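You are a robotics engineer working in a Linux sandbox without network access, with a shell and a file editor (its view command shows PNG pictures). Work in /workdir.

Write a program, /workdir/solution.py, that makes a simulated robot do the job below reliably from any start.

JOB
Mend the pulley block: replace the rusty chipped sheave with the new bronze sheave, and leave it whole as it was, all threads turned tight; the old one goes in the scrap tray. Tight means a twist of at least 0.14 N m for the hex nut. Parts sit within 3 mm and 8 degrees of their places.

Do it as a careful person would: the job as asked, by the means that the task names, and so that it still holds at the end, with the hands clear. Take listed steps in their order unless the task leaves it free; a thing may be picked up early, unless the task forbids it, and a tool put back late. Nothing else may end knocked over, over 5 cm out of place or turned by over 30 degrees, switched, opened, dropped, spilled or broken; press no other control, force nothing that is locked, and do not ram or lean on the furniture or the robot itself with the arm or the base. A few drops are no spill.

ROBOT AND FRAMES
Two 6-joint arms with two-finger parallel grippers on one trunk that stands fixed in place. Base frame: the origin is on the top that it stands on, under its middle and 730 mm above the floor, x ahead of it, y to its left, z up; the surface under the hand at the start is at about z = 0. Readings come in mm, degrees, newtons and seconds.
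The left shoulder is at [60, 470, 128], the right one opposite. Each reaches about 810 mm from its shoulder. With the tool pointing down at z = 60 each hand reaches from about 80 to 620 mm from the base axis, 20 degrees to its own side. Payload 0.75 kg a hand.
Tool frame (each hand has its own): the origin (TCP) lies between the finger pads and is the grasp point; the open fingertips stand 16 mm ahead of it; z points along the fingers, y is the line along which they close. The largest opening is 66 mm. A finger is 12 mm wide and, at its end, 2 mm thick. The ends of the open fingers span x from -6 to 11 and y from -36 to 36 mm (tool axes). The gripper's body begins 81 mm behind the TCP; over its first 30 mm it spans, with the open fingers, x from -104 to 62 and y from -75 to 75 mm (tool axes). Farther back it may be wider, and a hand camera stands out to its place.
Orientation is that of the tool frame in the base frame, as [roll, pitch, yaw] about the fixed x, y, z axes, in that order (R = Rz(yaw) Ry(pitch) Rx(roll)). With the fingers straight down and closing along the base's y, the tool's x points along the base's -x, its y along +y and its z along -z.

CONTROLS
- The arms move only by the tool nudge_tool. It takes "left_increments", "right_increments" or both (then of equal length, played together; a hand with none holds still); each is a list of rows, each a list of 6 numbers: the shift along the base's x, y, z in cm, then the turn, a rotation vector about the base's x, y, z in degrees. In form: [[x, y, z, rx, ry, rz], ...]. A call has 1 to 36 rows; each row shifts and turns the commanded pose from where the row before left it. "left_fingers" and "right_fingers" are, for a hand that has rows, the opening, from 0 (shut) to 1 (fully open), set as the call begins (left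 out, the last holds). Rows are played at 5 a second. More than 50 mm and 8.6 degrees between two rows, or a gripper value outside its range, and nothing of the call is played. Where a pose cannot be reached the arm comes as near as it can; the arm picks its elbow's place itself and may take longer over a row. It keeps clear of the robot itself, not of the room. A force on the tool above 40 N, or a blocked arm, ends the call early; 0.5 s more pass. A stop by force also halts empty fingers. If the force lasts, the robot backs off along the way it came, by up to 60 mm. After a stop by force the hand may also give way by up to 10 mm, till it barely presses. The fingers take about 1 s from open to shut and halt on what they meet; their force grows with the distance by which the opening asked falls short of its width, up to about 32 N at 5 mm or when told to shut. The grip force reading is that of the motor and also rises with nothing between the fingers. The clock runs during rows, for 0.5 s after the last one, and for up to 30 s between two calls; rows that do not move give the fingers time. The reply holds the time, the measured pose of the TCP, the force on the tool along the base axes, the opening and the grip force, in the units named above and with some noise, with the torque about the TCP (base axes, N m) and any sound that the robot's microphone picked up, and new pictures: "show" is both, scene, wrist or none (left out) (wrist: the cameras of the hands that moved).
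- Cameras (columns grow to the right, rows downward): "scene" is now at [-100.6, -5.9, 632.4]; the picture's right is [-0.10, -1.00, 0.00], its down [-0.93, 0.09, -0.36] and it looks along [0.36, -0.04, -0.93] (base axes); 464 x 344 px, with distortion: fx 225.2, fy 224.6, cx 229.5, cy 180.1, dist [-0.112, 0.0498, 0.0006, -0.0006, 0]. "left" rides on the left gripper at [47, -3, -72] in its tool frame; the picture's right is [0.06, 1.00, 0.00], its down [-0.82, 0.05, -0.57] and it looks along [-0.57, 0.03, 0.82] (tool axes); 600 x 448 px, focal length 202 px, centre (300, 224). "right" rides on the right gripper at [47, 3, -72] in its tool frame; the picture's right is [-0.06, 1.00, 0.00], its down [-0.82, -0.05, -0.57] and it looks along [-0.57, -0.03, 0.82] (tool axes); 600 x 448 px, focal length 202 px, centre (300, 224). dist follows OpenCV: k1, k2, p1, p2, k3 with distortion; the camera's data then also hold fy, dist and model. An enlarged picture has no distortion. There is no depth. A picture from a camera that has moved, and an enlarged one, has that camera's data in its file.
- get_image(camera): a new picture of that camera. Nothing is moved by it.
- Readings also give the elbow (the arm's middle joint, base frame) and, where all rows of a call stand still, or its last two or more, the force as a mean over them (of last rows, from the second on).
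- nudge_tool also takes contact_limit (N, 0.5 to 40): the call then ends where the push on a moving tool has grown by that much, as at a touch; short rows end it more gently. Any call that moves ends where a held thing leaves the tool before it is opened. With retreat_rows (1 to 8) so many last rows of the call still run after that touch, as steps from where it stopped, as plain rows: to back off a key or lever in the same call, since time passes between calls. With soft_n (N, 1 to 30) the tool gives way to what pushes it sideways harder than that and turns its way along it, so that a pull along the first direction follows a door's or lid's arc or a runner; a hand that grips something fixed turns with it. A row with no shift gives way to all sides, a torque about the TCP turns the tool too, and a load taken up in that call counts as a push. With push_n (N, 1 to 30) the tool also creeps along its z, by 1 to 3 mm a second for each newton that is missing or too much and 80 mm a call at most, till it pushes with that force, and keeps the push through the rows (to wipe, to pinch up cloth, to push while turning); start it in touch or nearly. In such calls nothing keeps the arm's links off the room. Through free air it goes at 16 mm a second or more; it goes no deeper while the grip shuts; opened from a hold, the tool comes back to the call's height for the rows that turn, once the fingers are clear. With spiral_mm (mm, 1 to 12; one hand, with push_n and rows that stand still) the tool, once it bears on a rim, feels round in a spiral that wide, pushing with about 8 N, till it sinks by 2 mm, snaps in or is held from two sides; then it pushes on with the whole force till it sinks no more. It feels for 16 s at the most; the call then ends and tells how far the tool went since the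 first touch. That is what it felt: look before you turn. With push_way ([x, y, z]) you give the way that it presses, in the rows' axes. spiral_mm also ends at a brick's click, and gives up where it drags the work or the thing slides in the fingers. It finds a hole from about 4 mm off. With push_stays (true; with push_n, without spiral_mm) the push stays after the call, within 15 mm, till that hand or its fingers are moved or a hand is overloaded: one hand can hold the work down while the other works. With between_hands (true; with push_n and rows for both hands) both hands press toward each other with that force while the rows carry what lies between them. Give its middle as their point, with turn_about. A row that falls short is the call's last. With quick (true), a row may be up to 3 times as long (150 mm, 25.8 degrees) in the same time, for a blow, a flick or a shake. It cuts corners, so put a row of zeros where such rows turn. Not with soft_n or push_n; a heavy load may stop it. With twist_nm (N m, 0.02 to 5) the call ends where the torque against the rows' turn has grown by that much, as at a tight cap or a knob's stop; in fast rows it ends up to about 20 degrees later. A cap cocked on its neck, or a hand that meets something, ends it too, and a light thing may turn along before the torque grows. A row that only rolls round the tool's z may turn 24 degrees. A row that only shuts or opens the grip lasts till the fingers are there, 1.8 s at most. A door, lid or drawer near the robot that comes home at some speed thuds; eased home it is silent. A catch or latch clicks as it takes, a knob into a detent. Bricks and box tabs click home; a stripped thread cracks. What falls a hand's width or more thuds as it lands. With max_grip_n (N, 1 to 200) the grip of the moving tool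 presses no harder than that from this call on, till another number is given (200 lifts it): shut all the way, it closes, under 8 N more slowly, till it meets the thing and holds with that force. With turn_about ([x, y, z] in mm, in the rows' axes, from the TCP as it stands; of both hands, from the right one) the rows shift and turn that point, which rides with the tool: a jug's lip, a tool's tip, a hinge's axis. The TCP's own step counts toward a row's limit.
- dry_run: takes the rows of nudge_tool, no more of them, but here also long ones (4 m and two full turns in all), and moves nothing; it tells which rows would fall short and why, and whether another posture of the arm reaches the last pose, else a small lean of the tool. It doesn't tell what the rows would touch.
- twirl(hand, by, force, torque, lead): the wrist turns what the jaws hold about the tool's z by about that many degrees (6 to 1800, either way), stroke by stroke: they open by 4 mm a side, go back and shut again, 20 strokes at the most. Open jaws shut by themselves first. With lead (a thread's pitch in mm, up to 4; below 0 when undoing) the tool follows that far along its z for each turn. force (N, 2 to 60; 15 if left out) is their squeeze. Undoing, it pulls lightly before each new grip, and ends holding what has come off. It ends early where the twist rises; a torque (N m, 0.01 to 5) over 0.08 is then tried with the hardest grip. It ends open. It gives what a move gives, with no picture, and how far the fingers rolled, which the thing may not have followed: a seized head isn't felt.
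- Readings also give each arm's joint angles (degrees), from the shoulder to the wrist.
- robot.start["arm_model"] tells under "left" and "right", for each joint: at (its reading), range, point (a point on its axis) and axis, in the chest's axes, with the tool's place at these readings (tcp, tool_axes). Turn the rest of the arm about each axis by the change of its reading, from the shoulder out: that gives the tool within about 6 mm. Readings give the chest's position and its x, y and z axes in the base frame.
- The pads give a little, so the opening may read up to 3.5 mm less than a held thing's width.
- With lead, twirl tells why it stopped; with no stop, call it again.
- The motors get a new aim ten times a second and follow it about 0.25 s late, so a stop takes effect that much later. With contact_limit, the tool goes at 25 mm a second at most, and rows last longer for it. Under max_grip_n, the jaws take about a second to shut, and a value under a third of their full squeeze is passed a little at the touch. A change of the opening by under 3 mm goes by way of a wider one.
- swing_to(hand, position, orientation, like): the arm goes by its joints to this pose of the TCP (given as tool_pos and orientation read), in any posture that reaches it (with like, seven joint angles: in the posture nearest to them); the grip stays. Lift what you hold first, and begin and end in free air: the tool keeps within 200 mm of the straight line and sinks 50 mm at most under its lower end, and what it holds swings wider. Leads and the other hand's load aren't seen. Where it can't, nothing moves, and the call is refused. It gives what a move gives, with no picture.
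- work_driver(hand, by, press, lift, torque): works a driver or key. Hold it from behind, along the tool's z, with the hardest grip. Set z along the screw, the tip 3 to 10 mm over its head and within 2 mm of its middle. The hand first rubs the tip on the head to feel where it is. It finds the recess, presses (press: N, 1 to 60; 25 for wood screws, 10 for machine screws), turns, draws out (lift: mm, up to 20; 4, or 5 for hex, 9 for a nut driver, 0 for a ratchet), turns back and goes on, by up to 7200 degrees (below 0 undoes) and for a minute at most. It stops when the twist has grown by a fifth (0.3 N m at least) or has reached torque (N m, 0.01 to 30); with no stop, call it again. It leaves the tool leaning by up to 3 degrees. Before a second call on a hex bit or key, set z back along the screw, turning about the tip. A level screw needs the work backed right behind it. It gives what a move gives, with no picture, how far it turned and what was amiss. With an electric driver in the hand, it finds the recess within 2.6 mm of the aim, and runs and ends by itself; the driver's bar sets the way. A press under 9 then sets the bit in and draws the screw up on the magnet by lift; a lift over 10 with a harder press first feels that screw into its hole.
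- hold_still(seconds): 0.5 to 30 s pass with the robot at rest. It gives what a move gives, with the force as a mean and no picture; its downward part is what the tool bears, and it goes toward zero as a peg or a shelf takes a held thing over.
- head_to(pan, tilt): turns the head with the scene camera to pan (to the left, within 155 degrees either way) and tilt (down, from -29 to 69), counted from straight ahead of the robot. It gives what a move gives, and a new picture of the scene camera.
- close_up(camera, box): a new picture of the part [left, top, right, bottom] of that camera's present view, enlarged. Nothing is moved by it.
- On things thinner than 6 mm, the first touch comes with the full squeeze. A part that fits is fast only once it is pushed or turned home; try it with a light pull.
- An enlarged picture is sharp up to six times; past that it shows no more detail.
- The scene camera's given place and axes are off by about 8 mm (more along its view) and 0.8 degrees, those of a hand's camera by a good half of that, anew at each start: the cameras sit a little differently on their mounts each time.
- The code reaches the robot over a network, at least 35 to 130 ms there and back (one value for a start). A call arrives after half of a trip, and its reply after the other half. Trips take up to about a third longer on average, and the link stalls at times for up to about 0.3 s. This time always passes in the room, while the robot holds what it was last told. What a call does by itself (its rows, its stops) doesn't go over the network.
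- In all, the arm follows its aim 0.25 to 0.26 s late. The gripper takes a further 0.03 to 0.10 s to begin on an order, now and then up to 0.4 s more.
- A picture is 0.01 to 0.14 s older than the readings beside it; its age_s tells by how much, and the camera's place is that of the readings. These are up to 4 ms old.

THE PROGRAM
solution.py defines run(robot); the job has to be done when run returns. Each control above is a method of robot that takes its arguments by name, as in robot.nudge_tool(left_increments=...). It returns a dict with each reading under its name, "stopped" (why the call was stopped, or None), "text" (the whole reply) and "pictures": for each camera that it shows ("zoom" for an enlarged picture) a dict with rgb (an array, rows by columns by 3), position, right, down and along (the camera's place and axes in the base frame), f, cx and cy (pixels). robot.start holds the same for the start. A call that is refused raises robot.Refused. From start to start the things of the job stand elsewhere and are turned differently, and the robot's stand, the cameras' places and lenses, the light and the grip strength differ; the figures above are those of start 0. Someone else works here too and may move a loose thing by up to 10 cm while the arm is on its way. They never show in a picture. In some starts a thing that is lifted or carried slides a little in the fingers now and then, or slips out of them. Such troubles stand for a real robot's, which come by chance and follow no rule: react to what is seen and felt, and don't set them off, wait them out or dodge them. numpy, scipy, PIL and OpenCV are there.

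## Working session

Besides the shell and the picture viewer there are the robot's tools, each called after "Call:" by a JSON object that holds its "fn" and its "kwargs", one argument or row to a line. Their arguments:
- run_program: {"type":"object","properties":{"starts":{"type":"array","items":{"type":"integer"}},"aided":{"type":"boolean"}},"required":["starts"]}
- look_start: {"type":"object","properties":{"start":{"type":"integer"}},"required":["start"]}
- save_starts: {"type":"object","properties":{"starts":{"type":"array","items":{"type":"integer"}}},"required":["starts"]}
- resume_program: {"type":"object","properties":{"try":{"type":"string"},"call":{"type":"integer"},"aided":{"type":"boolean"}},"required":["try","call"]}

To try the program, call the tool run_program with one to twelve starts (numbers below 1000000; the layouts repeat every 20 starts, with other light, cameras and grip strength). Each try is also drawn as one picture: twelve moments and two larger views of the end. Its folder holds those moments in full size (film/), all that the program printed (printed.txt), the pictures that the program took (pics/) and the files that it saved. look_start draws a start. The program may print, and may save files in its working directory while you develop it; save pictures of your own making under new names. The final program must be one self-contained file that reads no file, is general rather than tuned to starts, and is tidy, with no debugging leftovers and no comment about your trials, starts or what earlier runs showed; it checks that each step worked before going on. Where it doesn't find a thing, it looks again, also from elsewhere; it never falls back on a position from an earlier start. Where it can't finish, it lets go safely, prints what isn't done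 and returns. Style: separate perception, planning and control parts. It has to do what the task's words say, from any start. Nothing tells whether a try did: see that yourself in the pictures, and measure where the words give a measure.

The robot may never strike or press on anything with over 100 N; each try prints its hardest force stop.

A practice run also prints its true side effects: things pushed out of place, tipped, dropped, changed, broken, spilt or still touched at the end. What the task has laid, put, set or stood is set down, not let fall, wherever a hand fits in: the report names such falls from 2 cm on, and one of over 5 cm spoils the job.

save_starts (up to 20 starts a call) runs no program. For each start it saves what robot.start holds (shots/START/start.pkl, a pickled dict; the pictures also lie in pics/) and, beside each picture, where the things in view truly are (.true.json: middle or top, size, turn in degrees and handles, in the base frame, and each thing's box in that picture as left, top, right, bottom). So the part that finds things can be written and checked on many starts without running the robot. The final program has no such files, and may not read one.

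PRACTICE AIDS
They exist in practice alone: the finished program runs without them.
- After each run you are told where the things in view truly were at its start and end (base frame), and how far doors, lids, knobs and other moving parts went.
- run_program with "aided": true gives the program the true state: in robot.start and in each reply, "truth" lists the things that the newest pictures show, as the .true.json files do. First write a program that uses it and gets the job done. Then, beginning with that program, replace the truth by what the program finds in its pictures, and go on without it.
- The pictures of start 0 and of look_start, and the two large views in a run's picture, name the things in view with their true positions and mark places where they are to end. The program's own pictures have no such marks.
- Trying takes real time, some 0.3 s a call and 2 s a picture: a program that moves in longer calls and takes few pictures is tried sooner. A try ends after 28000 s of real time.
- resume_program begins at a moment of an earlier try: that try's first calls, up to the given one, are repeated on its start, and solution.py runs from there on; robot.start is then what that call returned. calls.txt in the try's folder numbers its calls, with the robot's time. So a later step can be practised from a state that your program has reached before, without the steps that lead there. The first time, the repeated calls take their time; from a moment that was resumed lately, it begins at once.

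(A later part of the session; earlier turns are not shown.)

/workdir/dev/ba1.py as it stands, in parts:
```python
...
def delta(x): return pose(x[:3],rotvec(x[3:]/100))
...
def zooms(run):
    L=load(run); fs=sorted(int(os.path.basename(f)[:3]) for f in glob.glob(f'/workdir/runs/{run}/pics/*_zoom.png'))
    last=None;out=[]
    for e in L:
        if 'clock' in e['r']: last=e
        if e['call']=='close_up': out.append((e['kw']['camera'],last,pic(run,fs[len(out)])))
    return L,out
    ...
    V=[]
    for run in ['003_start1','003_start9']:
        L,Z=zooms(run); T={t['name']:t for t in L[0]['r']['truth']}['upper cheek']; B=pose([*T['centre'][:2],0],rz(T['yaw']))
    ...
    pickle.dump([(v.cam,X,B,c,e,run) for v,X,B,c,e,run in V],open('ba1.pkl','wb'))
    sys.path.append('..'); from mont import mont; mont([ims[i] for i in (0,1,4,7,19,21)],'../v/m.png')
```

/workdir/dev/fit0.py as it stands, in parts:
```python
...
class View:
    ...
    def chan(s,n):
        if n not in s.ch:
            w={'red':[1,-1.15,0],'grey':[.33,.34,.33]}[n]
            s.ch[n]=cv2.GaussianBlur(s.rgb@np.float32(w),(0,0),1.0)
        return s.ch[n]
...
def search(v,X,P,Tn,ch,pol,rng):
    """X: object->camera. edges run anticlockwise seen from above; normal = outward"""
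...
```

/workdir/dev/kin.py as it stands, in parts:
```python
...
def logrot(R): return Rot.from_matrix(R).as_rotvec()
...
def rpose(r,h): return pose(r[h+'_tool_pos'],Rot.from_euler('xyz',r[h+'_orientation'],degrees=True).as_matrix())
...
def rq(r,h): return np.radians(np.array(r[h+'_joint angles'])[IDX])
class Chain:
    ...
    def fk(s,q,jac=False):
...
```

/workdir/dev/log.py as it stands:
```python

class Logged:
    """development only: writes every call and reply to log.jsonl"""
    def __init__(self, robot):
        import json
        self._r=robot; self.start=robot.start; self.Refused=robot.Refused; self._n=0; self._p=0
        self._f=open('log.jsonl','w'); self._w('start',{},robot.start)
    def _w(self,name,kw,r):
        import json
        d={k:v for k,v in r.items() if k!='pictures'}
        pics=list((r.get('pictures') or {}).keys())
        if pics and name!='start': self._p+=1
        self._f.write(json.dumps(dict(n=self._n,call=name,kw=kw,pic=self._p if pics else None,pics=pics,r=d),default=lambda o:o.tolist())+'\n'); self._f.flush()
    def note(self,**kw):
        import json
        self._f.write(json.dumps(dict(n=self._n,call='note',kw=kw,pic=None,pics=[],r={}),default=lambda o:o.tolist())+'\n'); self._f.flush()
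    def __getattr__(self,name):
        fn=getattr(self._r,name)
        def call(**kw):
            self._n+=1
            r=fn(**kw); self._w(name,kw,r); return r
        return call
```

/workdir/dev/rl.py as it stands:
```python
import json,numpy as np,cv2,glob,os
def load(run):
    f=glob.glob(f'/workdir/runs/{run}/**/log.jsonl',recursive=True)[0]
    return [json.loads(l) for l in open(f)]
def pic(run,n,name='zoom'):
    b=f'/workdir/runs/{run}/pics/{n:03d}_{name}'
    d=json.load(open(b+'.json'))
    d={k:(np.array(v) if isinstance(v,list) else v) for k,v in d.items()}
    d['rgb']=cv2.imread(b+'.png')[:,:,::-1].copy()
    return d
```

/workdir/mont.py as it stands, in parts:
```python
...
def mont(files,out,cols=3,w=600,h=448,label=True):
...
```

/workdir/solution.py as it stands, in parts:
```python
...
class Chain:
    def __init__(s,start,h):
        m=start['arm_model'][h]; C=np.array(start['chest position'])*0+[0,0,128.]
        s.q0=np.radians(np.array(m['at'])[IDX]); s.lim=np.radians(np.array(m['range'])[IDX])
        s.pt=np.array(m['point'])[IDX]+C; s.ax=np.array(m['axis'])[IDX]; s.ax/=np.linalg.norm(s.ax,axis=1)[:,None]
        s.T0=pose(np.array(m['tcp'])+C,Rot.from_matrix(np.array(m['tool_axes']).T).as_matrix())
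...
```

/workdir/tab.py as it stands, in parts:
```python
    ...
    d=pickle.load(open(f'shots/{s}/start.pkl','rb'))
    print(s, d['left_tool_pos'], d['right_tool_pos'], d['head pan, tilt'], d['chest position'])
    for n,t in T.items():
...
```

```bash
cd /workdir/dev && cat > ba3.py <<'E'
from ba1 import *
import pickle
# finger model
names=['xa','xc','t','zt','dxo','dyo','dxi','dyi','y0','dzc']
D0=np.array([7.,-3,1.5,16,.3,.6,-.2,.05,0,0]); SD=np.array([10,10,2,10,1,1,1,1,1,1.])
def fmodel(D,w,Lo=26,Li=40):
    xa,xc,t,zt,dxo,dyo,dxi,dyi,y0,dzc=D; y=w/2+y0
    A=np.array([xa,y+t,zt]);B=np.array([xa,y,zt]);C=np.array([xc,y,zt+dzc]); out=[]
    for s in (1,-1):
        m=np.array([1,s,1])
        for a,b,n in ((A+Lo*np.array([dxo,dyo,-1]),A,14),(B,C,8),(C,C+Li*np.array([dxi,dyi,-1]),16)):
            P,T=seg(a*m,b*m,n=n,trim=1.5); out.append((P,T*s))
    return np.vstack([o[0] for o in out]),np.vstack([o[1] for o in out])
V=[];cams={}
def add(key,p,r,h):
    v=View(p); N=inv(v.cam)@rpose(r,h); V.append((v,key,r[h+'_gripper_width'])); cams.setdefault(key,[N,np.zeros(6)])
for run in ['003_start1','003_start9']:
    L,Z=zooms(run)
    for k,(c,e,p) in enumerate(Z):
        if k in range(10,13) or 26>k>=23: add((run,c),p,e['r'],c)
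for s in range(20):
    d=pickle.load(open(f'../shots/{s}/start.pkl','rb'))
    for h in('left','right'): add((s,h),d['pictures'][h],d,h)
for k in list(cams)[:10]: print(k,inv(cams[k][0])[:3,3],np.degrees(logrot(inv(cams[k][0])[:3,:3])),[v[0].f for v in V if v[1]==k][0])
keys=list(cams); nd=len(D0); D=D0.copy()
def X(k,x=None): return delta(cams[k][1] if x is None else x)@cams[k][0]
def init(k):
    v,_,w=[v for v in V if v[1]==k][0]; P,T=fmodel(D,w); g=np.log(cv2.GaussianBlur(v.chan('grey'),(0,0),v.f/200)+15)
    Pc=app(cams[k][0],P); t=v.px(app(cams[k][0],P+T*.1))-v.px(Pc); t/=np.linalg.norm(t,axis=1)[:,None]; n=np.c_[-t[:,1],t[:,0]]*v.f/80
    S=np.stack(np.meshgrid(np.arange(-9,9.1,.75),np.arange(-9,9.1,.75),np.arange(-14,14.1,2)),-1).reshape(-1,3)
    u=v.px(Pc[None]+S[:,None]); sm=lambda u:cv2.remap(g,u[...,0].astype(np.float32),u[...,1].astype(np.float32),cv2.INTER_LINEAR,borderMode=cv2.BORDER_REPLICATE)
    cams[k][1][:3]=S[np.argmax(np.minimum(sm(u+n)-sm(u-n),.8).sum(1))]; cams[k][1][3:]=0
for stage in (0,1):
  act=keys[:4] if stage==0 else keys
  for k in act: init(k)
  for rng in ((25,20,14,10,6,4,3,2,2) if stage==0 else (5,4,3,2,2,2)):
    H=np.zeros((nd+6*len(keys),)*2); g=np.zeros(len(H)); RR=[]
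    for v,k,w in V:
        if k not in act: continue
        i=keys.index(k); P,T=fmodel(D,w); q,n,ok=search(v,X(k),P,T,'grey',-1,rng); u=v.px(app(X(k),P)); r=((u-q)*n).sum(1)
        wt=ok/(1+(r/(rng/5))**2)/.3**2; RR.append(r[ok])
        J=[((v.px(app(X(k),fmodel(D+np.eye(nd)[j]*1e-5,w)[0]))-u)*n).sum(1)/1e-5 for j in range(nd)]+[((v.px(app(X(k,cams[k][1]+np.eye(6)[j]*1e-5),P))-u)*n).sum(1)/1e-5 for j in range(6)]
        J=np.array(J).T; idx=list(range(nd))+list(range(nd+6*i,nd+6*i+6)); H[np.ix_(idx,idx)]+=J.T@(J*wt[:,None]); g[idx]+=J.T@(wt*r)
    S=np.r_[SD,[3,3,5,.5,.5,.5]*len(keys)]; H+=np.diag(1/S**2); g+=np.r_[D-D0,np.concatenate([cams[k][1] for k in keys])]/S**2
    x=-np.linalg.solve(H,g); D=D+x[:nd]
    for i,k in enumerate(keys): cams[k][1]+=x[nd+6*i:nd+6*i+6]
  print(np.median(abs(np.concatenate(RR))),dict(zip(names,D.round(3).tolist())),np.sqrt(np.diag(inv(H)))[:nd])
A=np.array([cams[k][1] for k in keys]); print(A[:4],A[[7,6,23,22]],A[4::2].mean(0),A[5::2].mean(0),A[4:].std(0),sep='\n')
print([int((abs(r)<.5).sum()) for r in RR])
ims=[]
for v,k,w in [V[i] for i in (0,2,4,7,12,15)]:
    im=v.rgb[:,:,::-1].astype(np.uint8).copy()
    for q in v.px(app(X(k),fmodel(D,w)[0])): cv2.circle(im,(int(q[0]*16),int(q[1]*16)),16,(0,255,0),-1,cv2.LINE_AA,4)
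    ims.append(im)
sys.path.append('..'); from mont import mont; mont(ims,'../v/m.png')
E
time python3 ba3.py
```

```text
('003_start1', 'right') [ 46.94   2.36 -71.61] [-26.87 -28.48  90.23] 503.0
('003_start1', 'left') [ 46.81  -4.05 -72.52] [-28.03 -26.46  83.62] 503.0
('003_start9', 'right') [ 47.96   1.95 -71.24] [-26.83 -28.6   90.27] 503.0
('003_start9', 'left') [ 48.04  -4.35 -72.55] [-28.09 -26.5   83.7 ] 503.0
(0, 'left') [ 48.08  -1.39 -72.06] [-28.09 -26.34  83.61] 202.1
(0, 'right') [ 47.82   3.01 -71.43] [-26.91 -28.38  90.16] 202.1
(1, 'left') [ 47.2   -4.42 -72.42] [-28.11 -26.48  83.59] 202.1
(1, 'right') [ 46.69   2.54 -71.48] [-26.86 -28.53  90.18] 202.1
(2, 'left') [ 49.03  -3.7  -72.43] [-28.16 -26.52  83.69] 202.1
(2, 'right') [ 47.79   2.48 -71.29] [-26.94 -28.59  90.25] 202.1
0.1659677475690698 {'xa': 7.435, 'xc': -2.535, 't': 1.836, 'zt': 17.147, 'dxo': 0.199, 'dyo': 0.45, 'dxi': -0.36, 'dyi': 0.101, 'y0': -0.13, 'dzc': 0.155} [1.83 1.83 0.14 2.15 0.   0.01 0.   0.   0.01 0.09]
0.08995862305164688 {'xa': 8.48, 'xc': -1.299, 't': 2.08, 'zt': 15.177, 'dxo': 0.204, 'dyo': 0.433, 'dxi': -0.36, 'dyi': 0.101, 'y0': -0.13, 'dzc': 0.066} [0.57 0.57 0.11 0.67 0.   0.01 0.   0.   0.01 0.05]
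[[-1.06 -0.12  4.44  0.23  0.19  0.52]
 [-3.85  0.17  5.82  0.4   0.35  0.88]
 [-1.38  0.23  0.27 -0.24  0.26  0.11]
 [-2.62 -1.72 -1.3  -0.49 -0.83  0.5 ]]
[[-0.73  0.1   4.51  0.16  0.06  0.46]
 [-4.16 -0.27  5.55  0.14  0.42  0.89]
 [-0.81  0.94 -0.12 -0.26  0.13  0.16]
 [-2.44 -2.29 -2.23 -0.53 -0.72  0.47]]
[ 0.11  0.21 -0.41  0.06 -0.32  0.1 ]
[ 0.11 -0.16 -0.1  -0.03  0.25 -0.07]
[2.56 2.56 4.77 0.33 0.48 0.58]
[64, 74, 69, 66, 70, 72, 71, 72, 62, 67, 73, 69, 73, 75, 75, 69, 76, 71, 75, 76, 63, 76, 76, 70, 75, 75, 76, 64, 68, 71, 75, 75, 76, 76, 76, 76, 76, 68, 76, 76, 75, 69, 71, 67, 76, 72, 74, 75, 75, 71, 74, 73]
real	0m4.750s
user	0m4.596s
sys	0m0.739s
```

View /workdir/v/m.png

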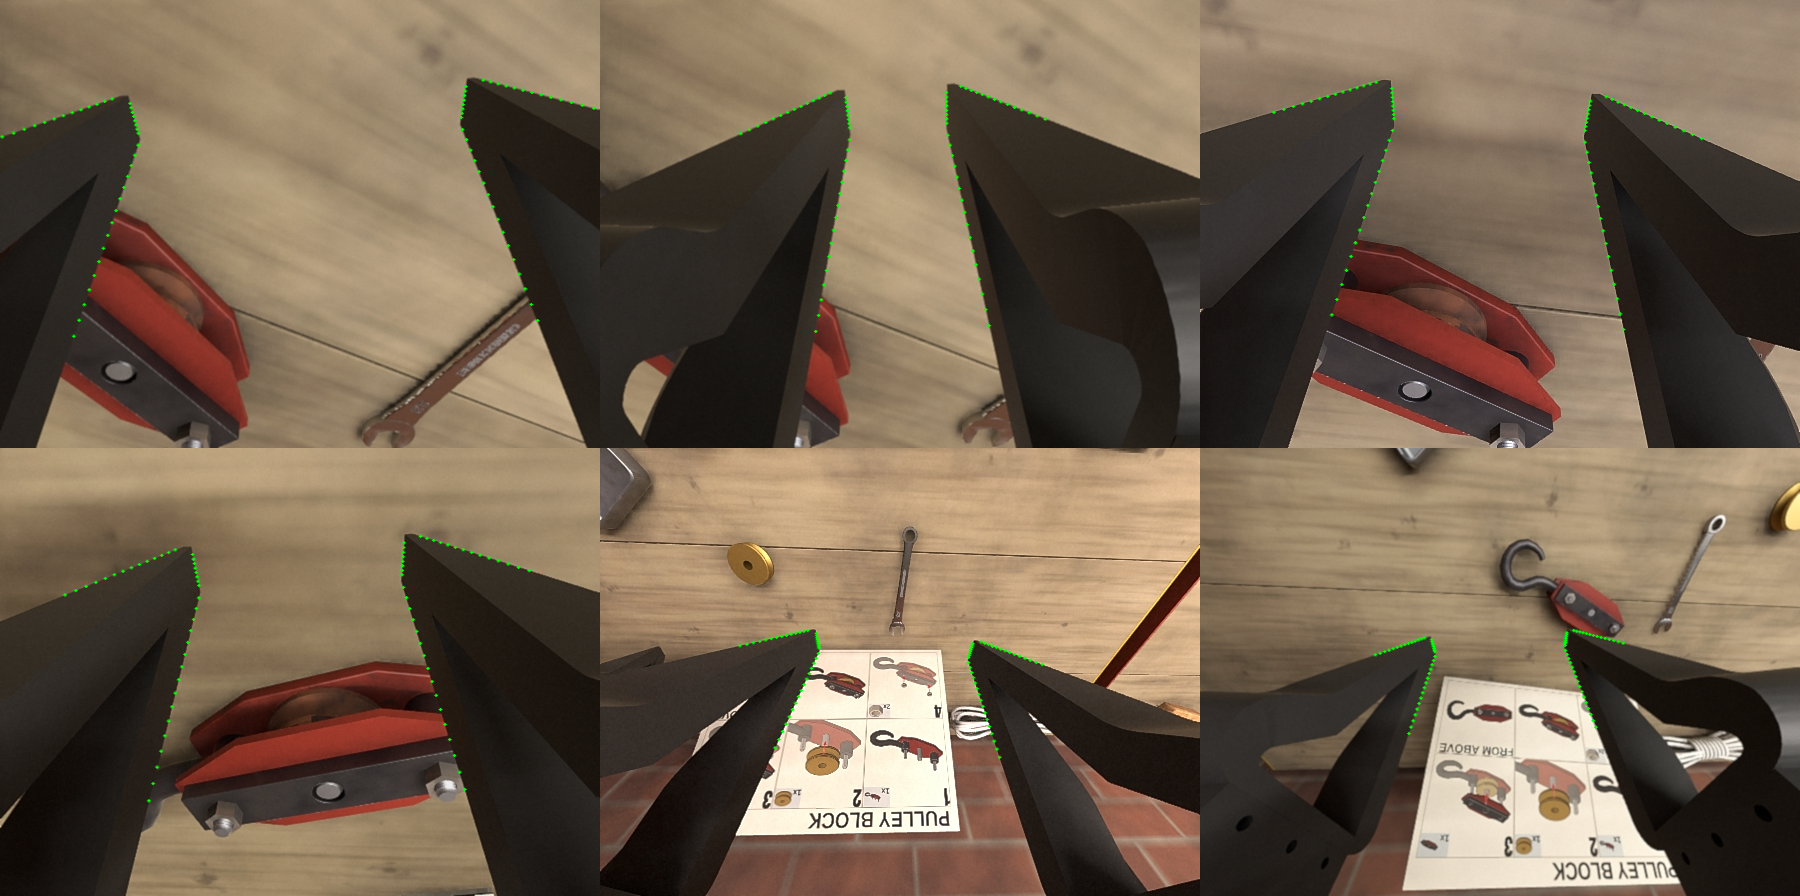

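```bash
cd /workdir/dev && python3 - <<'E'
from ba1 import *
A=pickle.load(open('ba2.pkl','rb'))
for cam,X,B,c,e,run in A:
    if c=='scene' or run!='003_start9': continue
    C=Chain(load(run)[0]['r'],c)
    T=rpose(e['r'],c); N=inv(T)@cam; F=C.fk(rq(e['r'],c))
    print(c,N[:3,3],np.degrees(logrot(N[:3,:3])),'base-frame dev',T[:3,:3]@(N[:3,3]-[47.4,3 if c=='right' else -3,-72]),F[:3,3]-T[:3,3])
E
```

```text
right [ 48.12   2.1  -71.24] [-26.9  -28.62  90.33] base-frame dev [-0.41 -1.08 -0.75] [ 0.09 -0.09  0.25]
right [ 48.24   3.11 -71.29] [-26.84 -28.55  90.26] base-frame dev [-0.29 -0.79 -0.71] [-0.55  0.08  0.14]
right [ 47.4    2.07 -71.37] [-26.91 -28.59  90.28] base-frame dev [-0.62 -0.7  -0.63] [ 0.18  0.01 -0.08]
right [ 46.9    2.78 -71.32] [-26.89 -28.5   90.26] base-frame dev [-0.32 -0.46 -0.67] [ 0.31 -0.04  0.04]
right [ 47.84   2.42 -70.87] [-26.9  -28.63  90.31] base-frame dev [-0.24 -0.7  -1.12] [0.03 0.28 0.2 ]
right [ 47.82   2.21 -71.39] [-26.88 -28.58  90.26] base-frame dev [-0.15 -0.88 -0.61] [0.12 0.4  0.16]
right [ 47.9    2.17 -71.37] [-26.81 -28.59  90.29] base-frame dev [-0.22 -0.95 -0.63] [-0.23  0.18  0.36]
right [ 47.91   2.21 -71.46] [-26.81 -28.6   90.21] base-frame dev [-0.25 -0.91 -0.52] [ 0.12 -0.3  -0.25]
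right [ 48.25   2.11 -71.17] [-26.88 -28.62  90.21] base-frame dev [-0.53 -1.11 -0.83] [-0.54 -0.06 -0.17]
left [ 49.13  -3.45 -72.3 ] [-28.03 -26.5   83.7 ] base-frame dev [-1.51 -0.97  0.28] [ 0.03 -0.01 -0.46]
left [ 48.58  -1.83 -72.71] [-28.01 -26.56  83.72] base-frame dev [-1.4  -0.93  0.67] [ 0.03  0.11 -0.25]
left [ 47.7   -4.62 -72.57] [-28.17 -26.5   83.68] base-frame dev [-1.29 -1.02  0.58] [ 0.14  0.07 -0.6 ]
left [ 47.9   -1.19 -72.44] [-28.03 -26.47  83.7 ] base-frame dev [-1.56 -1.06  0.39] [-0.63 -0.1  -0.35]
left [ 48.36  -4.22 -72.46] [-28.09 -26.54  83.65] base-frame dev [-1.18 -1.02  0.44] [ 0.29 -0.19 -0.48]
left [ 48.6   -4.14 -72.51] [-28.12 -26.48  83.69] base-frame dev [-1.4 -0.9  0.5] [ 0.18 -0.28 -0.23]
left [ 48.84  -3.89 -72.69] [-28.07 -26.52  83.69] base-frame dev [-1.59 -0.6   0.69] [ 0.37  0.44 -0.33]
left [ 48.29  -4.25 -72.74] [-28.02 -26.56  83.68] base-frame dev [-1.12 -1.05  0.74] [0.44 0.15 0.31]
left [ 48.83  -3.91 -72.39] [-28.07 -26.44  83.66] base-frame dev [-1.58 -0.62  0.39] [-0.34 -0.2  -0.4 ]
```

```bash
mkdir -p /workdir/src && cd /workdir/src && cat > 10_geometry.py <<'E'
import cv2
import numpy as np
from scipy.spatial.transform import Rotation

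# ======================================================================================
# Geometry and kinematics (mm; angles in radians unless a name or docstring says degrees)
# ======================================================================================

DEG = np.pi / 180
UP = np.array([0.0, 0.0, 1.0])
JOINTS = [0, 1, 3, 4, 5, 6]  # the six real joints among the seven readings


def exp_rot(vector):
    return Rotation.from_rotvec(vector).as_matrix()


def log_rot(matrix):
    return Rotation.from_matrix(matrix).as_rotvec()


def pose(position=(0, 0, 0), rotation=np.eye(3)):
    result = np.eye(4)
    result[:3, :3] = rotation
    result[:3, 3] = position
    return result


def inverse(frame):
    return pose(-frame[:3, :3].T @ frame[:3, 3], frame[:3, :3].T)


def apply(frame, points):
    return np.asarray(points, float) @ frame[:3, :3].T + frame[:3, 3]


def level(xy, yaw=0.0, z=0.0):
    """Pose of a thing that lies flat."""
    return pose((xy[0], xy[1], z), exp_rot(UP * yaw))


def pointing_down(xy, z, yaw):
    """Tool pose with the fingers down and the tool's x (the camera's side) heading along yaw."""
    return pose((xy[0], xy[1], z), exp_rot(UP * yaw) @ np.diag([1.0, -1.0, -1.0]))


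def raised(frame, height):
    return pose(UP * height) @ frame


def heading(frame):
    return np.arctan2(frame[1, 0], frame[0, 0])


def direction(yaw):
    return np.array([np.cos(yaw), np.sin(yaw)])


def wrap(angle, period=2 * np.pi):
    return (angle + period / 2) % period - period / 2


def distance(a, b):
    return float(np.linalg.norm(np.asarray(a)[:2] - np.asarray(b)[:2]))


def difference(target, frame):
    """Shift and rotation vector, in base axes, that take frame to target."""
    return np.r_[target[:3, 3] - frame[:3, 3], log_rot(target[:3, :3] @ frame[:3, :3].T)]


def displaced(frame, step):
    return pose(frame[:3, 3] + step[:3], exp_rot(step[3:]) @ frame[:3, :3])


class Chain:
    """Forward and inverse kinematics of one arm."""

    def __init__(self, start, side):
        model = start["arm_model"][side]
        chest = np.array(start["chest position"])
        self.rest = np.array(model["at"])[JOINTS] * DEG
        self.limits = np.array(model["range"])[JOINTS] * DEG
        self.points = np.array(model["point"])[JOINTS] + chest
        axes = np.array(model["axis"])[JOINTS]
        self.axes = axes / np.linalg.norm(axes, axis=1)[:, None]
        self.tool = pose(np.array(model["tcp"]) + chest, exp_rot(log_rot(np.array(model["tool_axes"]).T)))
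        self.shoulder = self.points[1]
        self.hand_length = np.linalg.norm(self.tool[:3, 3] - self.points[4])
        self.length = np.linalg.norm(self.points[2] - self.shoulder) + np.linalg.norm(self.points[4] - self.points[2])

    def forward(self, angles):
        """Tool pose and Jacobian."""
        frame, axes, points = np.eye(4), [], []
        for axis, point, turn in zip(self.axes, self.points, exp_rot(self.axes * (angles - self.rest)[:, None])):
            axes.append(frame[:3, :3] @ axis)
            points.append(apply(frame, point))
            frame = frame @ pose(point - turn @ point, turn)
        frame = frame @ self.tool
        return frame, np.vstack([np.cross(axes, frame[:3, 3] - points).T, np.transpose(axes)])

    def solve(self, target, seed):
        """Joint angles near seed that reach target, or None."""
        angles = np.array(seed, float)
        for _ in range(60):
            frame, jacobian = self.forward(angles)
            step = np.linalg.lstsq(jacobian, difference(target, frame), rcond=None)[0]
            size = np.abs(step).max()
            if size < 1e-6:
                return angles
            angles += step * min(1.0, 0.3 / size)
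        return None

    def spare_reach(self, target):
        """How much farther the wrist could go from the shoulder with the tool at target."""
        wrist = target[:3, 3] - target[:3, 2] * self.hand_length
        return self.length - np.linalg.norm(wrist - self.shoulder)

E
cat > 20_vision.py <<'E'

# ======================================================================================
# Perception: pictures, outlines of the parts, and fitting the one to the other
# ======================================================================================

CHANNELS = {"grey": (0.33, 0.34, 0.33), "red": (1.0, -1.15, 0.0), "yellow": (0.0, 1.0, -1.35),
            "warm": (1.0, 0.0, -1.0)}


class View:
    """One picture with its camera's data."""

    def __init__(self, picture):
        self.rgb = picture["rgb"].astype(np.float32)
        self.size = np.array(self.rgb.shape[1::-1])
        self.focal = np.array([picture["f"], picture.get("fy", picture["f"])], float)
        self.centre = np.array([picture["cx"], picture["cy"]]) - 0.5
        self.dist = picture.get("dist")
        axes = np.array([picture["right"], picture["down"], picture["along"]]).T
        self.camera = pose(picture["position"], exp_rot(log_rot(axes)))
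        self.hidden = np.zeros(self.rgb.shape[:2], np.uint8)
        self._channels = {}

    def pixels(self, points):
        """Pixels of points given in the camera's frame."""
        flat = points[..., :2] / np.maximum(points[..., 2:], 1.0)
        if self.dist is not None:
            r2 = (flat ** 2).sum(-1, keepdims=True)
            flat = flat * (1 + self.dist[0] * r2 + self.dist[1] * r2 ** 2)
        return flat * self.focal + self.centre

    def project(self, points):
        """Pixels of points given in the base frame."""
        return self.pixels(apply(inverse(self.camera), points))

    def sample(self, channel, pixels, blur=1.0):
        key = channel, round(blur, 1)
        if key not in self._channels:
            self._channels[key] = cv2.GaussianBlur(self.rgb @ np.float32(CHANNELS[channel]), (0, 0), key[1])
        return cv2.remap(self._channels[key], pixels.astype(np.float32), None, cv2.INTER_LINEAR,
                         borderMode=cv2.BORDER_REPLICATE)

    def hide(self, polygon, margin=3):
        """Marks a part of the picture as covered by something nearer."""
        corners = np.clip(polygon, -20000, 20000).astype(np.int32).reshape(1, -1, 2)
        cv2.fillPoly(self.hidden, corners, 1)
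        cv2.polylines(self.hidden, corners, True, 1, 2 * margin)

    def shows(self, pixels):
        index = np.clip(np.round(pixels), 0, self.size - 1).astype(int)
        inside = ((pixels > 3) & (pixels < self.size - 4)).all(-1)
        return inside & (self.hidden[index[..., 1], index[..., 0]] == 0)


class Outline:
    """Points along a part's edges, in the part's frame.

    Edges run anticlockwise about their face. Polarity is +1 where the channel is higher inside,
    -1 where it is lower and 0 where it may be either; slack is how far (mm) the edge may lie off.
    """

    def __init__(self):
        self.points, self.tangents = np.zeros((0, 3)), np.zeros((0, 3))
        self.channel, self.polarity, self.slack = np.zeros(0, "U8"), np.zeros(0), np.zeros(0)

    def add(self, points, tangents, channel, polarity, slack=0.05, keep=None):
        if keep is not None:
            chosen = keep(points)
            points, tangents = points[chosen], tangents[chosen]
        self.points = np.vstack([self.points, points])
        self.tangents = np.vstack([self.tangents, tangents])
        self.channel = np.append(self.channel, [channel] * len(points))
        self.polarity = np.append(self.polarity, [polarity] * len(points))
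        self.slack = np.append(self.slack, [slack] * len(points))

    def line(self, a, b, *look, step=2.0, trim=1.5, **options):
        a, b = np.array(a, float), np.array(b, float)
        length = np.linalg.norm(b - a)
        along = np.linspace(trim, length - trim, max(2, int(length / step)))[:, None]
        self.add(a + along * (b - a) / length, np.tile((b - a) / length, (len(along), 1)), *look, **options)

    def circle(self, centre, radius, *look, count=24, **options):
        angle = np.arange(count) * 2 * np.pi / count
        cos, sin, zero = np.cos(angle), np.sin(angle), np.zeros(count)
        self.add(np.array(centre) + radius * np.c_[cos, sin, zero], np.c_[-sin, cos, zero], *look, **options)

    def in_view(self, view, relative):
        """Pixels, outward unit normals and pixels per mm, for the part at `relative` in the camera's frame."""
        points = apply(relative, self.points)
        pixels = view.pixels(points)
        along = view.pixels(apply(relative, self.points + 0.1 * self.tangents)) - pixels
        along /= np.linalg.norm(along, axis=1)[:, None] + 1e-9
        return pixels, np.c_[-along[:, 1], along[:, 0]], view.focal[0] / np.maximum(points[:, 2], 1.0)

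    def contrast(self, view, pixels, across, blur):
        """Signed step of each edge's channel at pixels (candidates x points x 2), over +- across."""
        steps = np.zeros(pixels.shape[:2], np.float32)
        for channel in np.unique(self.channel):
            own = self.channel == channel
            steps[:, own] = (view.sample(channel, pixels[:, own] - across[own], blur)
                             - view.sample(channel, pixels[:, own] + across[own], blur))
        return np.where(self.polarity == 0, np.abs(steps), steps * self.polarity)


def best_placement(view, outline, relative, offsets, tolerance, full=25.0):
    """Of the part's poses relative @ offsets, the one whose edges best meet the picture's; and its score."""
    _, normals, scale = outline.in_view(view, relative)
    reach = max(1.0, tolerance * np.median(scale))
    scores = []
    for batch in np.array_split(relative @ offsets, len(offsets) // 2000 + 1):
        pixels = view.pixels(outline.points @ batch[:, :3, :3].transpose(0, 2, 1) + batch[:, None, :3, 3])
        steps = outline.contrast(view, pixels, normals * reach, max(1.0, reach / 2))
        scores.append((np.tanh(steps / full) * view.shows(pixels)).mean(1))
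    scores = np.concatenate(scores)
    return offsets[np.argmax(scores)], scores.max()


def offset_grid(span, step, yaws=(0.0,), heights=(0.0,)):
    shifts = np.arange(-round(span / step), round(span / step) + 1) * step
    x, y, z, yaw = (axis.ravel() for axis in np.meshgrid(shifts, shifts, heights, yaws))
    offsets = np.tile(np.eye(4), (len(x), 1, 1))
    offsets[:, :3, :3] = exp_rot(UP * yaw[:, None])
    offsets[:, :3, 3] = np.c_[x, y, z]
    return offsets


def edge_candidates(view, outline, pixels, normals, span):
    """For each outline point, the offsets (pixels) along its normal of up to three clear edges."""
    offsets = np.arange(-span - 1, span + 1.01, 0.5)
    steps = outline.contrast(view, pixels + offsets[:, None, None] * normals, normals * 0.5, 1.0).T
    before, here, after = steps[:, :-2], steps[:, 1:-1], steps[:, 2:]
    strength = np.where((here >= before) & (here > after) & (here > 2.5), here, 0.0)
    place = offsets[1:-1] + 0.25 * (before - after) / np.minimum(before - 2 * here + after, -1e-6)
    order = np.argsort(-strength, axis=1)[:, :3]
    strength, place = np.take_along_axis(strength, order, 1), np.take_along_axis(place, order, 1)
    return np.where(strength > 0.35 * strength[:, :1], place, 1e3)


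class Fit:
    """Robust fit of some parameters, with a Gaussian prior about zero, to the edges in a picture.

    place(parameters) gives the part's pose in the camera's frame, and shape(eye) its outline as
    seen from a point in its own frame. spans are the search widths (mm) of the successive rounds.
    """

    POINTS_PER_MEASUREMENT = 8.0  # neighbouring edge points share their errors

    def __init__(self, view, shape, place, prior, start, spans):
        self.values = np.array(start, float)
        weight_of_prior = np.linalg.inv(prior)
        nudges = np.diag(np.sqrt(np.diag(prior)) * 1e-3)
        for span in spans:
            relative = place(self.values)
            outline = shape(inverse(relative)[:3, 3])
            pixels, normals, scale = outline.in_view(view, relative)
            shown = view.shows(pixels)
            width = max(2.0, span * np.median(scale))
            candidates = edge_candidates(view, outline, pixels, normals, width)
            slopes = np.transpose([((view.pixels(apply(place(self.values + nudge), outline.points)) - pixels)
                                    * normals).sum(1) / nudge.max() for nudge in nudges])
            noise = np.hypot(0.3, outline.slack * scale)
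            change = np.zeros(len(start))
            for softness in (0.6, 0.4, 0.25, 0.2):
                misses = candidates - (slopes @ change)[:, None]
                miss = np.take_along_axis(misses, np.abs(misses).argmin(1)[:, None], 1)[:, 0]
                trust = shown / (1 + (miss / np.maximum(softness * width, 2 * noise)) ** 2) ** 2
                weights = trust / noise ** 2 / self.POINTS_PER_MEASUREMENT
                information = slopes.T @ (slopes * weights[:, None]) + weight_of_prior
                change += np.linalg.solve(information, slopes.T @ (weights * miss)
                                          - weight_of_prior @ (self.values + change))
            self.values += change
        self.covariance = np.linalg.inv(information)
        self.outline, self.relative = outline, place(self.values)
        self.met = shown & (np.abs(miss) < 3 * noise)
        self.matches = int(self.met.sum())
        self.share = self.matches / max(1, shown.sum())

E
cat > 22_shapes.py <<'E'

# ---- The parts. Each has its origin in the middle of its underside, with z up. ----

CHEEK_CORNERS = np.array([(66, -13), (66, 13), (30, 29), (-30, 29), (-66, 13), (-66, -13), (-30, -29), (30, -29)], float)
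STRAP_CORNERS = np.array([(62, -12), (62, 12), (-62, 12), (-62, -12)], float)
CHEEK_SEAT, PLATE, CHEEK_HEIGHT = 28.5, 5.0, 12.0
STUD_X, STUD_TOP, STUD_TIP_RADIUS = 46.0, 50.8, 3.3
PIN_TOP, PIN_TIP_RADIUS = 40.8, 4.95
NUT_FLATS, NUT_HEIGHT, NUT_BORE = 13.0, 6.5, 4.0
NUT_SEAT = CHEEK_SEAT + CHEEK_HEIGHT
FINGERTIP = 16.0
TIP_NEAR, TIP_FAR = 8.3, -1.5  # the fingertips' span along the tool's x


def sides(corners, eye):
    """Each side of a convex polygon, and how far the eye stands out beyond it."""
    for a, b in zip(corners, np.roll(corners, -1, axis=0)):
        outward = np.array([b[1] - a[1], a[0] - b[0]]) / np.linalg.norm(b - a)
        yield a, b, (eye[:2] - a) @ outward


def closed_block_outline(eye):
    outline = Outline()
    for a, b, beyond in sides(CHEEK_CORNERS, eye):
        if beyond < 0:
            outline.line((*a, CHEEK_SEAT + PLATE), (*b, CHEEK_SEAT + PLATE), "red", 1)
        else:
            outline.line((*a, 1.5), (*b, 1.5), "red", 1, slack=0.1 + 2.0 * beyond / eye[2])
    for a, b, beyond in sides(STRAP_CORNERS, eye):
        outline.line((*a, NUT_SEAT), (*b, NUT_SEAT), "red", -1, slack=0.05 if beyond < 0 else 0.3)
    outline.circle((0, 0, PIN_TOP), PIN_TIP_RADIUS, "grey", 1)
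    for end in (-1, 1):
        outline.circle((end * STUD_X, 0, STUD_TOP), STUD_TIP_RADIUS, "grey", 0, count=12, slack=0.1)
    return outline


def nut_outline(eye):
    outline = Outline()
    angles = np.arange(6) * 60 * DEG
    corners = NUT_FLATS / np.sqrt(3) * np.c_[np.cos(angles), np.sin(angles)]
    for a, b, beyond in sides(corners, eye):
        outline.line((*a, NUT_HEIGHT), (*b, NUT_HEIGHT), "grey", 0, step=0.7, trim=0.8)
        if beyond > 0.1 * eye[2]:
            outline.line((*a, 0), (*b, 0), "grey", 0, step=1.4, trim=0.8, slack=0.15)
    return outline


def finger_corners(opening, side, outer=26.0, inner=40.0):
    """A finger's silhouette in the tool's frame: down its outer edge, across its tip, up its inner edge."""
    y = opening / 2 - 0.13
    back, near, far = np.array([(TIP_NEAR, y + 2.0, FINGERTIP), (TIP_NEAR, y, FINGERTIP), (TIP_FAR, y, FINGERTIP)])
    corners = [back + outer * np.array([0.204, 0.433, -1]), back, near, far, far + inner * np.array([-0.36, 0.101, -1])]
    return np.array(corners) * (1, side, 1)


def fingers_outline(opening):
    outline = Outline()
    for side in (1, -1):
        corners = finger_corners(opening, side)
        for first in (0, 2, 3):
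            outline.line(*corners[first:first + 2][::side], "grey", -1, step=0.7 if first == 2 else 1.2, slack=0.0)
    return outline

E
cat > 30_arm.py <<'E'

# ======================================================================================
# Control: one arm with soft, sticky joints and readings that are a little off
# ======================================================================================

FULL_OPENING = 66.0
STILL = [0.0] * 6


class Trouble(Exception):
    """A step of the job did not work."""


class Link:
    """The robot, and its newest readings."""

    def __init__(self, robot):
        self.robot, self.readings = robot, robot.start

    def call(self, control, **arguments):
        reply = getattr(self.robot, control)(**arguments)
        if "clock" in reply:
            self.readings = reply
        return reply


class Friction:
    """Each joint stops short of its command by a dead band; this learns the band and its middle."""

    BAND = np.array([0.15, 1.0, 0.55, 0.3, 0.25, 0.2]) * DEG
    SCATTER = np.array([0.08, 0.12, 0.12, 0.15, 0.15, 0.15]) * DEG

    def __init__(self, angles):
        self.band = self.BAND.copy()
        self.covariance = np.zeros((6, 2, 2))
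        self.covariance[:, 1, 1] = (0.4 * self.BAND) ** 2
        self.reset(angles)

    def reset(self, angles):
        """For when the robot has changed the command by itself."""
        self.command = angles.copy()
        self.covariance[:, 0, :] = self.covariance[:, :, 0] = 0.0
        self.covariance[:, 0, 0] = (1.5 * self.BAND) ** 2

    def learn(self, wanted, reached, sense, travel):
        """Takes in where a free move ended; sense is each joint's last way of sliding, or 0."""
        drift = min(0.3 * DEG, 0.02 * DEG + 0.015 * np.abs(travel[:5]).max())
        self.covariance += np.diag([drift ** 2, (0.3 * drift) ** 2])
        for joint in np.flatnonzero(sense):
            effect = np.array([1.0, sense[joint]])
            covariance = self.covariance[joint]
            scatter = self.SCATTER[joint] * (1.0 if abs(travel[joint]) > 0.6 * DEG else 2.0)
            gain = covariance @ effect / (effect @ covariance @ effect + scatter ** 2)
            middle, band = gain * (wanted[joint] - reached[joint])
            self.command[joint] -= middle
            self.band[joint] = np.clip(self.band[joint] + band, 0.3 * self.BAND[joint], 2.5 * self.BAND[joint])
            covariance -= np.outer(gain, effect @ covariance)


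class Arm:
    """Moves one tool to true poses. The errors of its readings are kept up to date by its HandCamera."""

    def __init__(self, link, side):
        self.link, self.side = link, side
        self.chain = Chain(link.readings, side)
        self.errors = np.zeros(9)  # of the six joints' readings, and of the shoulder's place
        self.friction = Friction(self.angles)

    def reading(self, name):
        return np.array(self.link.readings[f"{self.side}_{name}"], float)

    @property
    def opening(self):
        return float(self.reading("gripper_width"))

    @property
    def angles(self):
        """Joint readings, refined by the finer reading of the tool's pose."""
        coarse = self.reading("joint angles")[JOINTS] * DEG
        rotation = Rotation.from_euler("xyz", self.reading("orientation"), degrees=True).as_matrix()
        frame, jacobian = self.chain.forward(coarse)
        weights = np.r_[[1 / 0.1] * 3, [1 / (0.05 * DEG)] * 3]
        system = np.vstack([jacobian * weights[:, None], np.eye(6) / (0.04 * DEG)])
        misses = np.r_[difference(pose(self.reading("tool_pos"), rotation), frame) * weights, np.zeros(6)]
        return coarse + np.linalg.lstsq(system, misses, rcond=None)[0]

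    def tool_at(self, angles, errors):
        return pose(errors[6:]) @ self.chain.forward(angles + errors[:6])[0]

    @property
    def tool(self):
        """Best knowledge of the tool's true pose."""
        return self.tool_at(self.angles, self.errors)

    def angles_for(self, target):
        """Joint readings that put the tool truly at target, or None where it is out of reach."""
        angles = self.chain.solve(pose(-self.errors[6:]) @ target, self.seed(target))
        if angles is None:
            return None
        angles -= self.errors[:6]
        angles[5] = wrap(angles[5])
        margin = np.array([3, 3, 6, 3, 3, 2]) * DEG
        within = (angles > self.chain.limits[:, 0] + margin) & (angles < self.chain.limits[:, 1] - margin)
        return angles if within.all() else None

    def seed(self, target):
        """An elbow-up posture that faces target with the tool's x heading as target's does."""
        reach = target[:3, 3] - self.chain.shoulder
        rest = self.chain.tool[:3, 3] - self.chain.shoulder
        swing = wrap(np.arctan2(reach[1], reach[0]) - np.arctan2(rest[1], rest[0]))
        angles = np.array([self.chain.rest[0] + swing * self.chain.axes[0, 2], 20 * DEG, 80 * DEG, 0, 80 * DEG, 0])
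        frame, jacobian = self.chain.forward(angles)
        angles[5] = wrap(heading(target) - heading(frame)) * np.sign(jacobian[5, 5])
        return angles

    def nudge(self, rows, **options):
        if "opening" in options:
            options[f"{self.side}_fingers"] = float(np.clip(options.pop("opening") / FULL_OPENING, 0, 1))
        return self.link.call("nudge_tool", **{f"{self.side}_increments": [list(map(float, row)) for row in rows]},
                              **options)

    def path_to(self, target, step):
        """Joint readings along the straight way to target, a row apart."""
        first, last, start = self.angles, self.angles_for(target), self.tool
        if last is None:
            raise Trouble(f"the {self.side} arm cannot reach {np.round(target[:3, 3])}")
        unrolled = self.tool_at(np.r_[last[:5], first[5]], self.errors)
        way = difference(unrolled, start)
        turn = np.linalg.norm(way[3:]) + abs(last[5] - first[5])
        count = int(np.ceil(max(np.linalg.norm(way[:3]) / step, turn / (7.5 * DEG), 1e-3)))
        path = [first]
        for share in np.arange(1, count) / count:
            guess = first + share * (last - first)
            between = pose(-self.errors[6:]) @ displaced(start, share * way)
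            angles = self.chain.solve(between, np.r_[guess[:5], first[5]] + self.errors[:6])
            path.append(guess if angles is None else np.r_[(angles - self.errors[:6])[:5], guess[5]])
        return np.array(path + [last])

    def rows_through(self, commands):
        frames = [self.chain.forward(command)[0] for command in commands]
        rows = []
        for before, after in zip(frames, frames[1:]):
            row = difference(after, before) / np.r_[[10.0] * 3, [DEG] * 3]
            parts = int(max(np.linalg.norm(row[:3]) / 4.9, np.linalg.norm(row[3:]) / 8.5)) + 1
            rows += [row / parts] * parts
        return rows

    def move(self, target, step=35.0, relax=True, **options):
        """Goes straight to target, leading each joint by its dead band. Tells whether it got there unstopped."""
        path = self.path_to(target, step)
        friction = self.friction
        travel = path[-1] - path[0]
        ahead = np.array([path[min(row + 2, len(path) - 1)] - path[max(row - 1, 0)] for row in range(len(path))])
        senses = np.sign(ahead) * (np.ptp(path, axis=0) > 0.06 * DEG)
        commands = [friction.command, *(path + senses * friction.band)]
        if relax:
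            commands += [commands[-1], path[-1]]
        rows = self.rows_through(commands)
        for first in range(0, len(rows), 36):
            reply = self.nudge(rows[first:first + 36], **options)
            if reply["stopped"] or "out of reach" in reply["text"]:
                friction.reset(self.angles)
                return False
        friction.command = commands[-1].copy()
        friction.learn(path[-1], self.angles, senses[-1], travel)
        return True

    def set_fingers(self, opening, **options):
        self.nudge([STILL], opening=opening, **options)
        return self.opening

E
cat > 24_handcam.py <<'E'

class HandCamera:
    """Finds parts relative to one hand, and learns from them how far the arm's readings are off."""

    ERROR_PRIOR = np.r_[np.array([1.5, 2.0, 3.0, 3.0, 3.0, 3.0]) * DEG, [3.0] * 3]
    ERROR_PLAY = np.r_[np.array([0.03, 0.03, 0.05, 0.1, 0.1, 0.1]) * DEG, [0.2] * 3]

    def __init__(self, link, arm):
        self.link, self.arm = link, arm
        self.whole = View(link.readings["pictures"][arm.side])
        self.stated_mount = inverse(arm.tool) @ self.whole.camera
        self.mount = self.stated_mount
        self.covariance = np.diag(self.ERROR_PRIOR ** 2)
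        self.last_angles = arm.angles
        self.fit_mount(self.whole, offset_grid(9, 0.75, heights=np.arange(-14, 14.1, 2)))

    def fit_mount(self, view, offsets):
        """Finds where the camera truly sits on the hand, from the outline of the fingers."""
        outline = fingers_outline(self.arm.opening)
        stated = inverse(self.stated_mount)
        offset, _ = best_placement(view, outline, inverse(self.mount), offsets, 1.2)
        start = difference(inverse(self.mount) @ offset, stated)
        fit = Fit(view, lambda eye: outline, lambda values: displaced(stated, values),
                  np.diag(np.r_[3, 3, 5, [0.3 * DEG] * 3] ** 2), start, (2.5, 1.5, 1.0, 0.5, 0.5))
        if fit.share > 0.7:
            self.mount = inverse(fit.relative)
        return fit.share > 0.7

    def calibrate(self):
        points = apply(self.arm.tool, fingers_outline(self.arm.opening).points)
        return self.fit_mount(self.look_at(points, hide_fingers=False), offset_grid(2, 0.5, heights=np.arange(-3, 3.1)))

    def look_at(self, points, hide_fingers=True):
        """An enlarged picture that holds these points of the base frame."""
        camera = self.arm.tool @ self.mount
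        pixels = self.whole.pixels(apply(inverse(camera), points))
        low = np.clip(pixels.min(0) - 6, 0, self.whole.size - 60)
        high = np.clip(pixels.max(0) + 6, low + 60, self.whole.size)
        reply = self.link.call("close_up", camera=self.arm.side, box=[int(v) for v in (*low, *high)])
        view = View(reply["pictures"]["zoom"])
        view.camera = camera
        if hide_fingers:
            self.hide_fingers(view)
        return view

    def hide_fingers(self, view):
        for side in (1, -1):
            edge = view.pixels(apply(inverse(self.mount), finger_corners(self.arm.opening, side, 30.0, 75.0)))
            far = side * 10 * view.focal[0]
            view.hide(np.vstack([edge, edge[-1] + (0, abs(far)), edge[0] + (far, -0.08 * abs(far))]))

    def locate(self, view, shape, guess, doubt=5.0, yaw_doubt=3 * DEG, least=(40, 0.55)):
        """Pose of a part that lies level near guess, or None. Also corrects the arm's errors."""
        arm, angles = self.arm, self.arm.angles
        moved = np.abs(angles - self.last_angles)[:5].max()
        covariance = self.covariance + np.diag((self.ERROR_PLAY * (1 + min(4.0, moved / (8 * DEG)))) ** 2)
        jacobian = np.c_[arm.chain.forward(angles)[1], np.eye(6, 3)]
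        height_doubt = np.sqrt(jacobian[2] @ covariance @ jacobian[2])
        relative = inverse(arm.tool @ self.mount) @ guess
        found = coarse_search(view, shape, relative, doubt, yaw_doubt, 2 * height_doubt)
        start = guess @ level(found[:2, 3], heading(found))
        sink = -found[2, 3] * covariance @ jacobian[:3].T @ np.linalg.inv(jacobian[:3] @ covariance @ jacobian[:3].T)[2]

        def part(values):
            return start @ level(values[9:11], values[11])

        def place(values):
            return inverse(arm.tool_at(angles, arm.errors + values[:9]) @ self.mount) @ part(values)

        prior = np.diag(np.r_[np.zeros(9), 30.0, 30.0, 20 * DEG] ** 2)
        prior[:9, :9] = covariance
        spans = (4.0, 3.0, 2.0) * bool(height_doubt > 3) + (1.5, 1.0, 0.6, 0.6)
        fit = Fit(view, shape, place, prior, np.r_[sink, 0, 0, 0], spans)
        if fit.matches < least[0] or fit.share < least[1]:
            return None
        arm.errors = arm.errors + fit.values[:9]
        self.covariance, self.last_angles = fit.covariance[:9, :9], angles
        view.camera = arm.tool @ self.mount
        return part(fit.values)


def coarse_search(view, shape, relative, doubt, yaw_doubt, height_doubt=0.0, finest=0.8):
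    """The offset, in a part's own frame, that best lays its outline on the picture; searched from coarse to fine."""
    found = np.eye(4)
    while True:
        outline = shape(inverse(relative @ found)[:3, 3])
        step = max(finest, doubt / 7)
        yaw_step = min(8 * DEG, 1.5 * step / np.linalg.norm(outline.points[:, :2], axis=1).max())
        yaws = np.arange(-round(yaw_doubt / yaw_step), round(yaw_doubt / yaw_step) + 1) * yaw_step
        heights = np.arange(-int(height_doubt / step / 3), int(height_doubt / step / 3) + 1) * step * 3
        found = found @ best_placement(view, outline, relative @ found, offset_grid(doubt, step, yaws, heights), step)[0]
        if step <= finest:
            return found
        doubt, yaw_doubt, height_doubt = 2 * step, min(yaw_doubt, 1.5 * yaw_step), min(height_doubt, 4 * step)


def box_around(frame, half_x, half_y, top):
    return apply(frame, [(x, y, z) for x in (-half_x, half_x) for y in (-half_y, half_y) for z in (0, top)])

E
cd .. && cat > dev/dbg.py <<'E'

# ---------- development only ----------
import time as _time
_T0=_time.process_time()
_fit_init=Fit.__init__
_N=[0]; _ROBOT=[None]
def _dbg_fit(self,view,shape,place,prior,start,spans):
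    _fit_init(self,view,shape,place,prior,start,spans)
    im=view.rgb[:,:,::-1].astype(np.uint8).copy()
    px=self.outline.in_view(view,self.relative)[0]; sh=view.shows(px)
    for q,m,s in zip(px,self.met,sh):
        if abs(q).max()<5000: cv2.circle(im,(int(q[0]*16),int(q[1]*16)),14,(0,255,0) if m else (255,0,255) if s else (255,128,0),-1,cv2.LINE_AA,4)
    n=_ROBOT[0]._n if _ROBOT[0] else 0
    cv2.putText(im,f"{self.matches} {self.share:.2f}",(3,40),0,0.7,(0,255,255),2)
    _N[0]+=1; cv2.imwrite(f"fit_{n:03d}_{_N[0]:03d}.jpg",im,[1,90])
    print(f"   [{n}] fit {getattr(shape,'__name__','?')} n={self.matches} share={self.share:.2f}")
Fit.__init__=_dbg_fit
_move=Arm.move
def _dbg_move(self,target,*a,**k):
    ok=_move(self,target,*a,**k); d=difference(self.tool,target)
    print(f"   [{_ROBOT[0]._n}] {self.side[0]} move to {np.round(target[:3,3],1)} err {np.round(d[:3],1)} {np.round(d[3:]/DEG,1)} F {self.reading('wrist_force')} w {self.opening}",'' if ok else 'STOP')
    return ok
Arm.move=_dbg_move
_call=Link.call
def _dbg_call(self,control,**k):
    r=_call(self,control,**k)
    extra=[l for l in r['text'].split('\n') if not l.startswith(('left_','right_','clock','chest','head pan')) and 'joints allow' not in l and 'of its own' not in l]
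    if extra or r.get('stopped'): print(f"   [{_ROBOT[0]._n}] {control} t={r.get('clock')}:",' | '.join(extra),'| stopped:',r.get('stopped'))
    return r
Link.call=_dbg_call
_run=run
def run(robot):
    np.set_printoptions(precision=2,suppress=True,linewidth=200)
    _ROBOT[0]=Logged(robot)
    import sys,io,contextlib,traceback
    with open('out.txt','w') as f, contextlib.redirect_stdout(f):
        try: _run(_ROBOT[0])
        except Exception: traceback.print_exc(file=f)
        print('cpu',round(_time.process_time()-_T0,1))
    print(''.join(l for l in open('out.txt') if not l.startswith('   ['))[-500:])
E
cat > dev/ex4.py <<'E'
def settle(arm,T,tol=0.6,ztol=1.0,n=4):
    for _ in range(n):
        d=difference(T,arm.tool)
        if np.hypot(*d[:2])<tol and abs(d[2])<ztol and np.linalg.norm(d[3:])<1*DEG: return
        arm.move(T,step=8)
def run(robot):
    link=Link(robot)
    T={t['name']:t for t in robot.start['truth']}['upper cheek']; B=level(T['centre'],T['yaw']*DEG)
    L=Arm(link,'left'); A=Arm(link,'right'); cam=HandCamera(link,A)
    L.move(pointing_down((250,400),250,np.pi))
    yaw=heading(B)
    A.move(pointing_down(B[:3,3],120,yaw))
    print(cam.calibrate(), cam.mount[:3,3])
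    v=cam.look_at(box_around(B,85,50,50))
    B=cam.locate(v,closed_block_outline,B,25,9*DEG); print(B[:3,3],heading(B)/DEG,A.errors[:6]/DEG,A.errors[6:])
    yaw=heading(B)+np.pi
    A.move(pointing_down(B[:3,3],100,yaw))
    v=cam.look_at(box_around(B,72,35,50))
    B=cam.locate(v,closed_block_outline,B); print(B[:3,3],heading(B)/DEG,A.errors[:6]/DEG,A.errors[6:])
    for h in (25,12,0.8):
        S=B@level((STUD_X,0),0,NUT_SEAT)
        tgt=pointing_down(S[:3,3],NUT_SEAT+FINGERTIP+h,yaw)
        A.move(tgt,opening=30); settle(A,tgt)
        v=cam.look_at(box_around(B,72,35,50))
        B=cam.locate(v,closed_block_outline,B); print(B[:3,3],heading(B)/DEG,A.errors[:6]/DEG,A.errors[6:])
        S=B@level((STUD_X,0),0,NUT_SEAT)
        v=cam.look_at(box_around(S,14,14,10)); rel=inverse(v.camera)@S
        f=coarse_search(v,nut_outline,rel,1.0,30*DEG,finest=0.4)
        fit=Fit(v,nut_outline,lambda x:rel@level(x[:2],x[2]),np.diag([1,1,1.]),[f[0,3],f[1,3],heading(f)],(0.8,0.5,0.3))
        print('nut',fit.values[:2],fit.values[2]/DEG,'in tool',(inverse(A.tool)@S)[:3,3])
        yaw+=wrap(heading(B)+fit.values[2]-yaw,60*DEG)
    print(A.set_fingers(0), A.tool[:3,3])
    cam.look_at(box_around(S,14,14,10))
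    for k in range(3):
        r=link.call('twirl',hand='right',by=[-360,-1800,-1800][k],lead=-1.25,force=30,torque=0.5)
        print(A.opening,A.tool[:3,3],A.angles/DEG)
        v=cam.look_at(box_around(B,72,35,50))
        print([(t['name'],t['centre'],t['yaw']) for t in link.call('get_image',camera='right')['truth'] if t['name'] in('hex nut','hook block')])
        if A.opening<15: break
E
cat > mk.sh <<'E'
#!/bin/bash
# usage: mk.sh [experiment files]  -> development build
cd /workdir; cat src/*.py "$@" dev/log.py dev/dbg.py > solution.py; python3 -m py_compile solution.py; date
E
chmod +x mk.sh; ./mk.sh dev/ex4.py
```

```text
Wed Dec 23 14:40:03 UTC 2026
```

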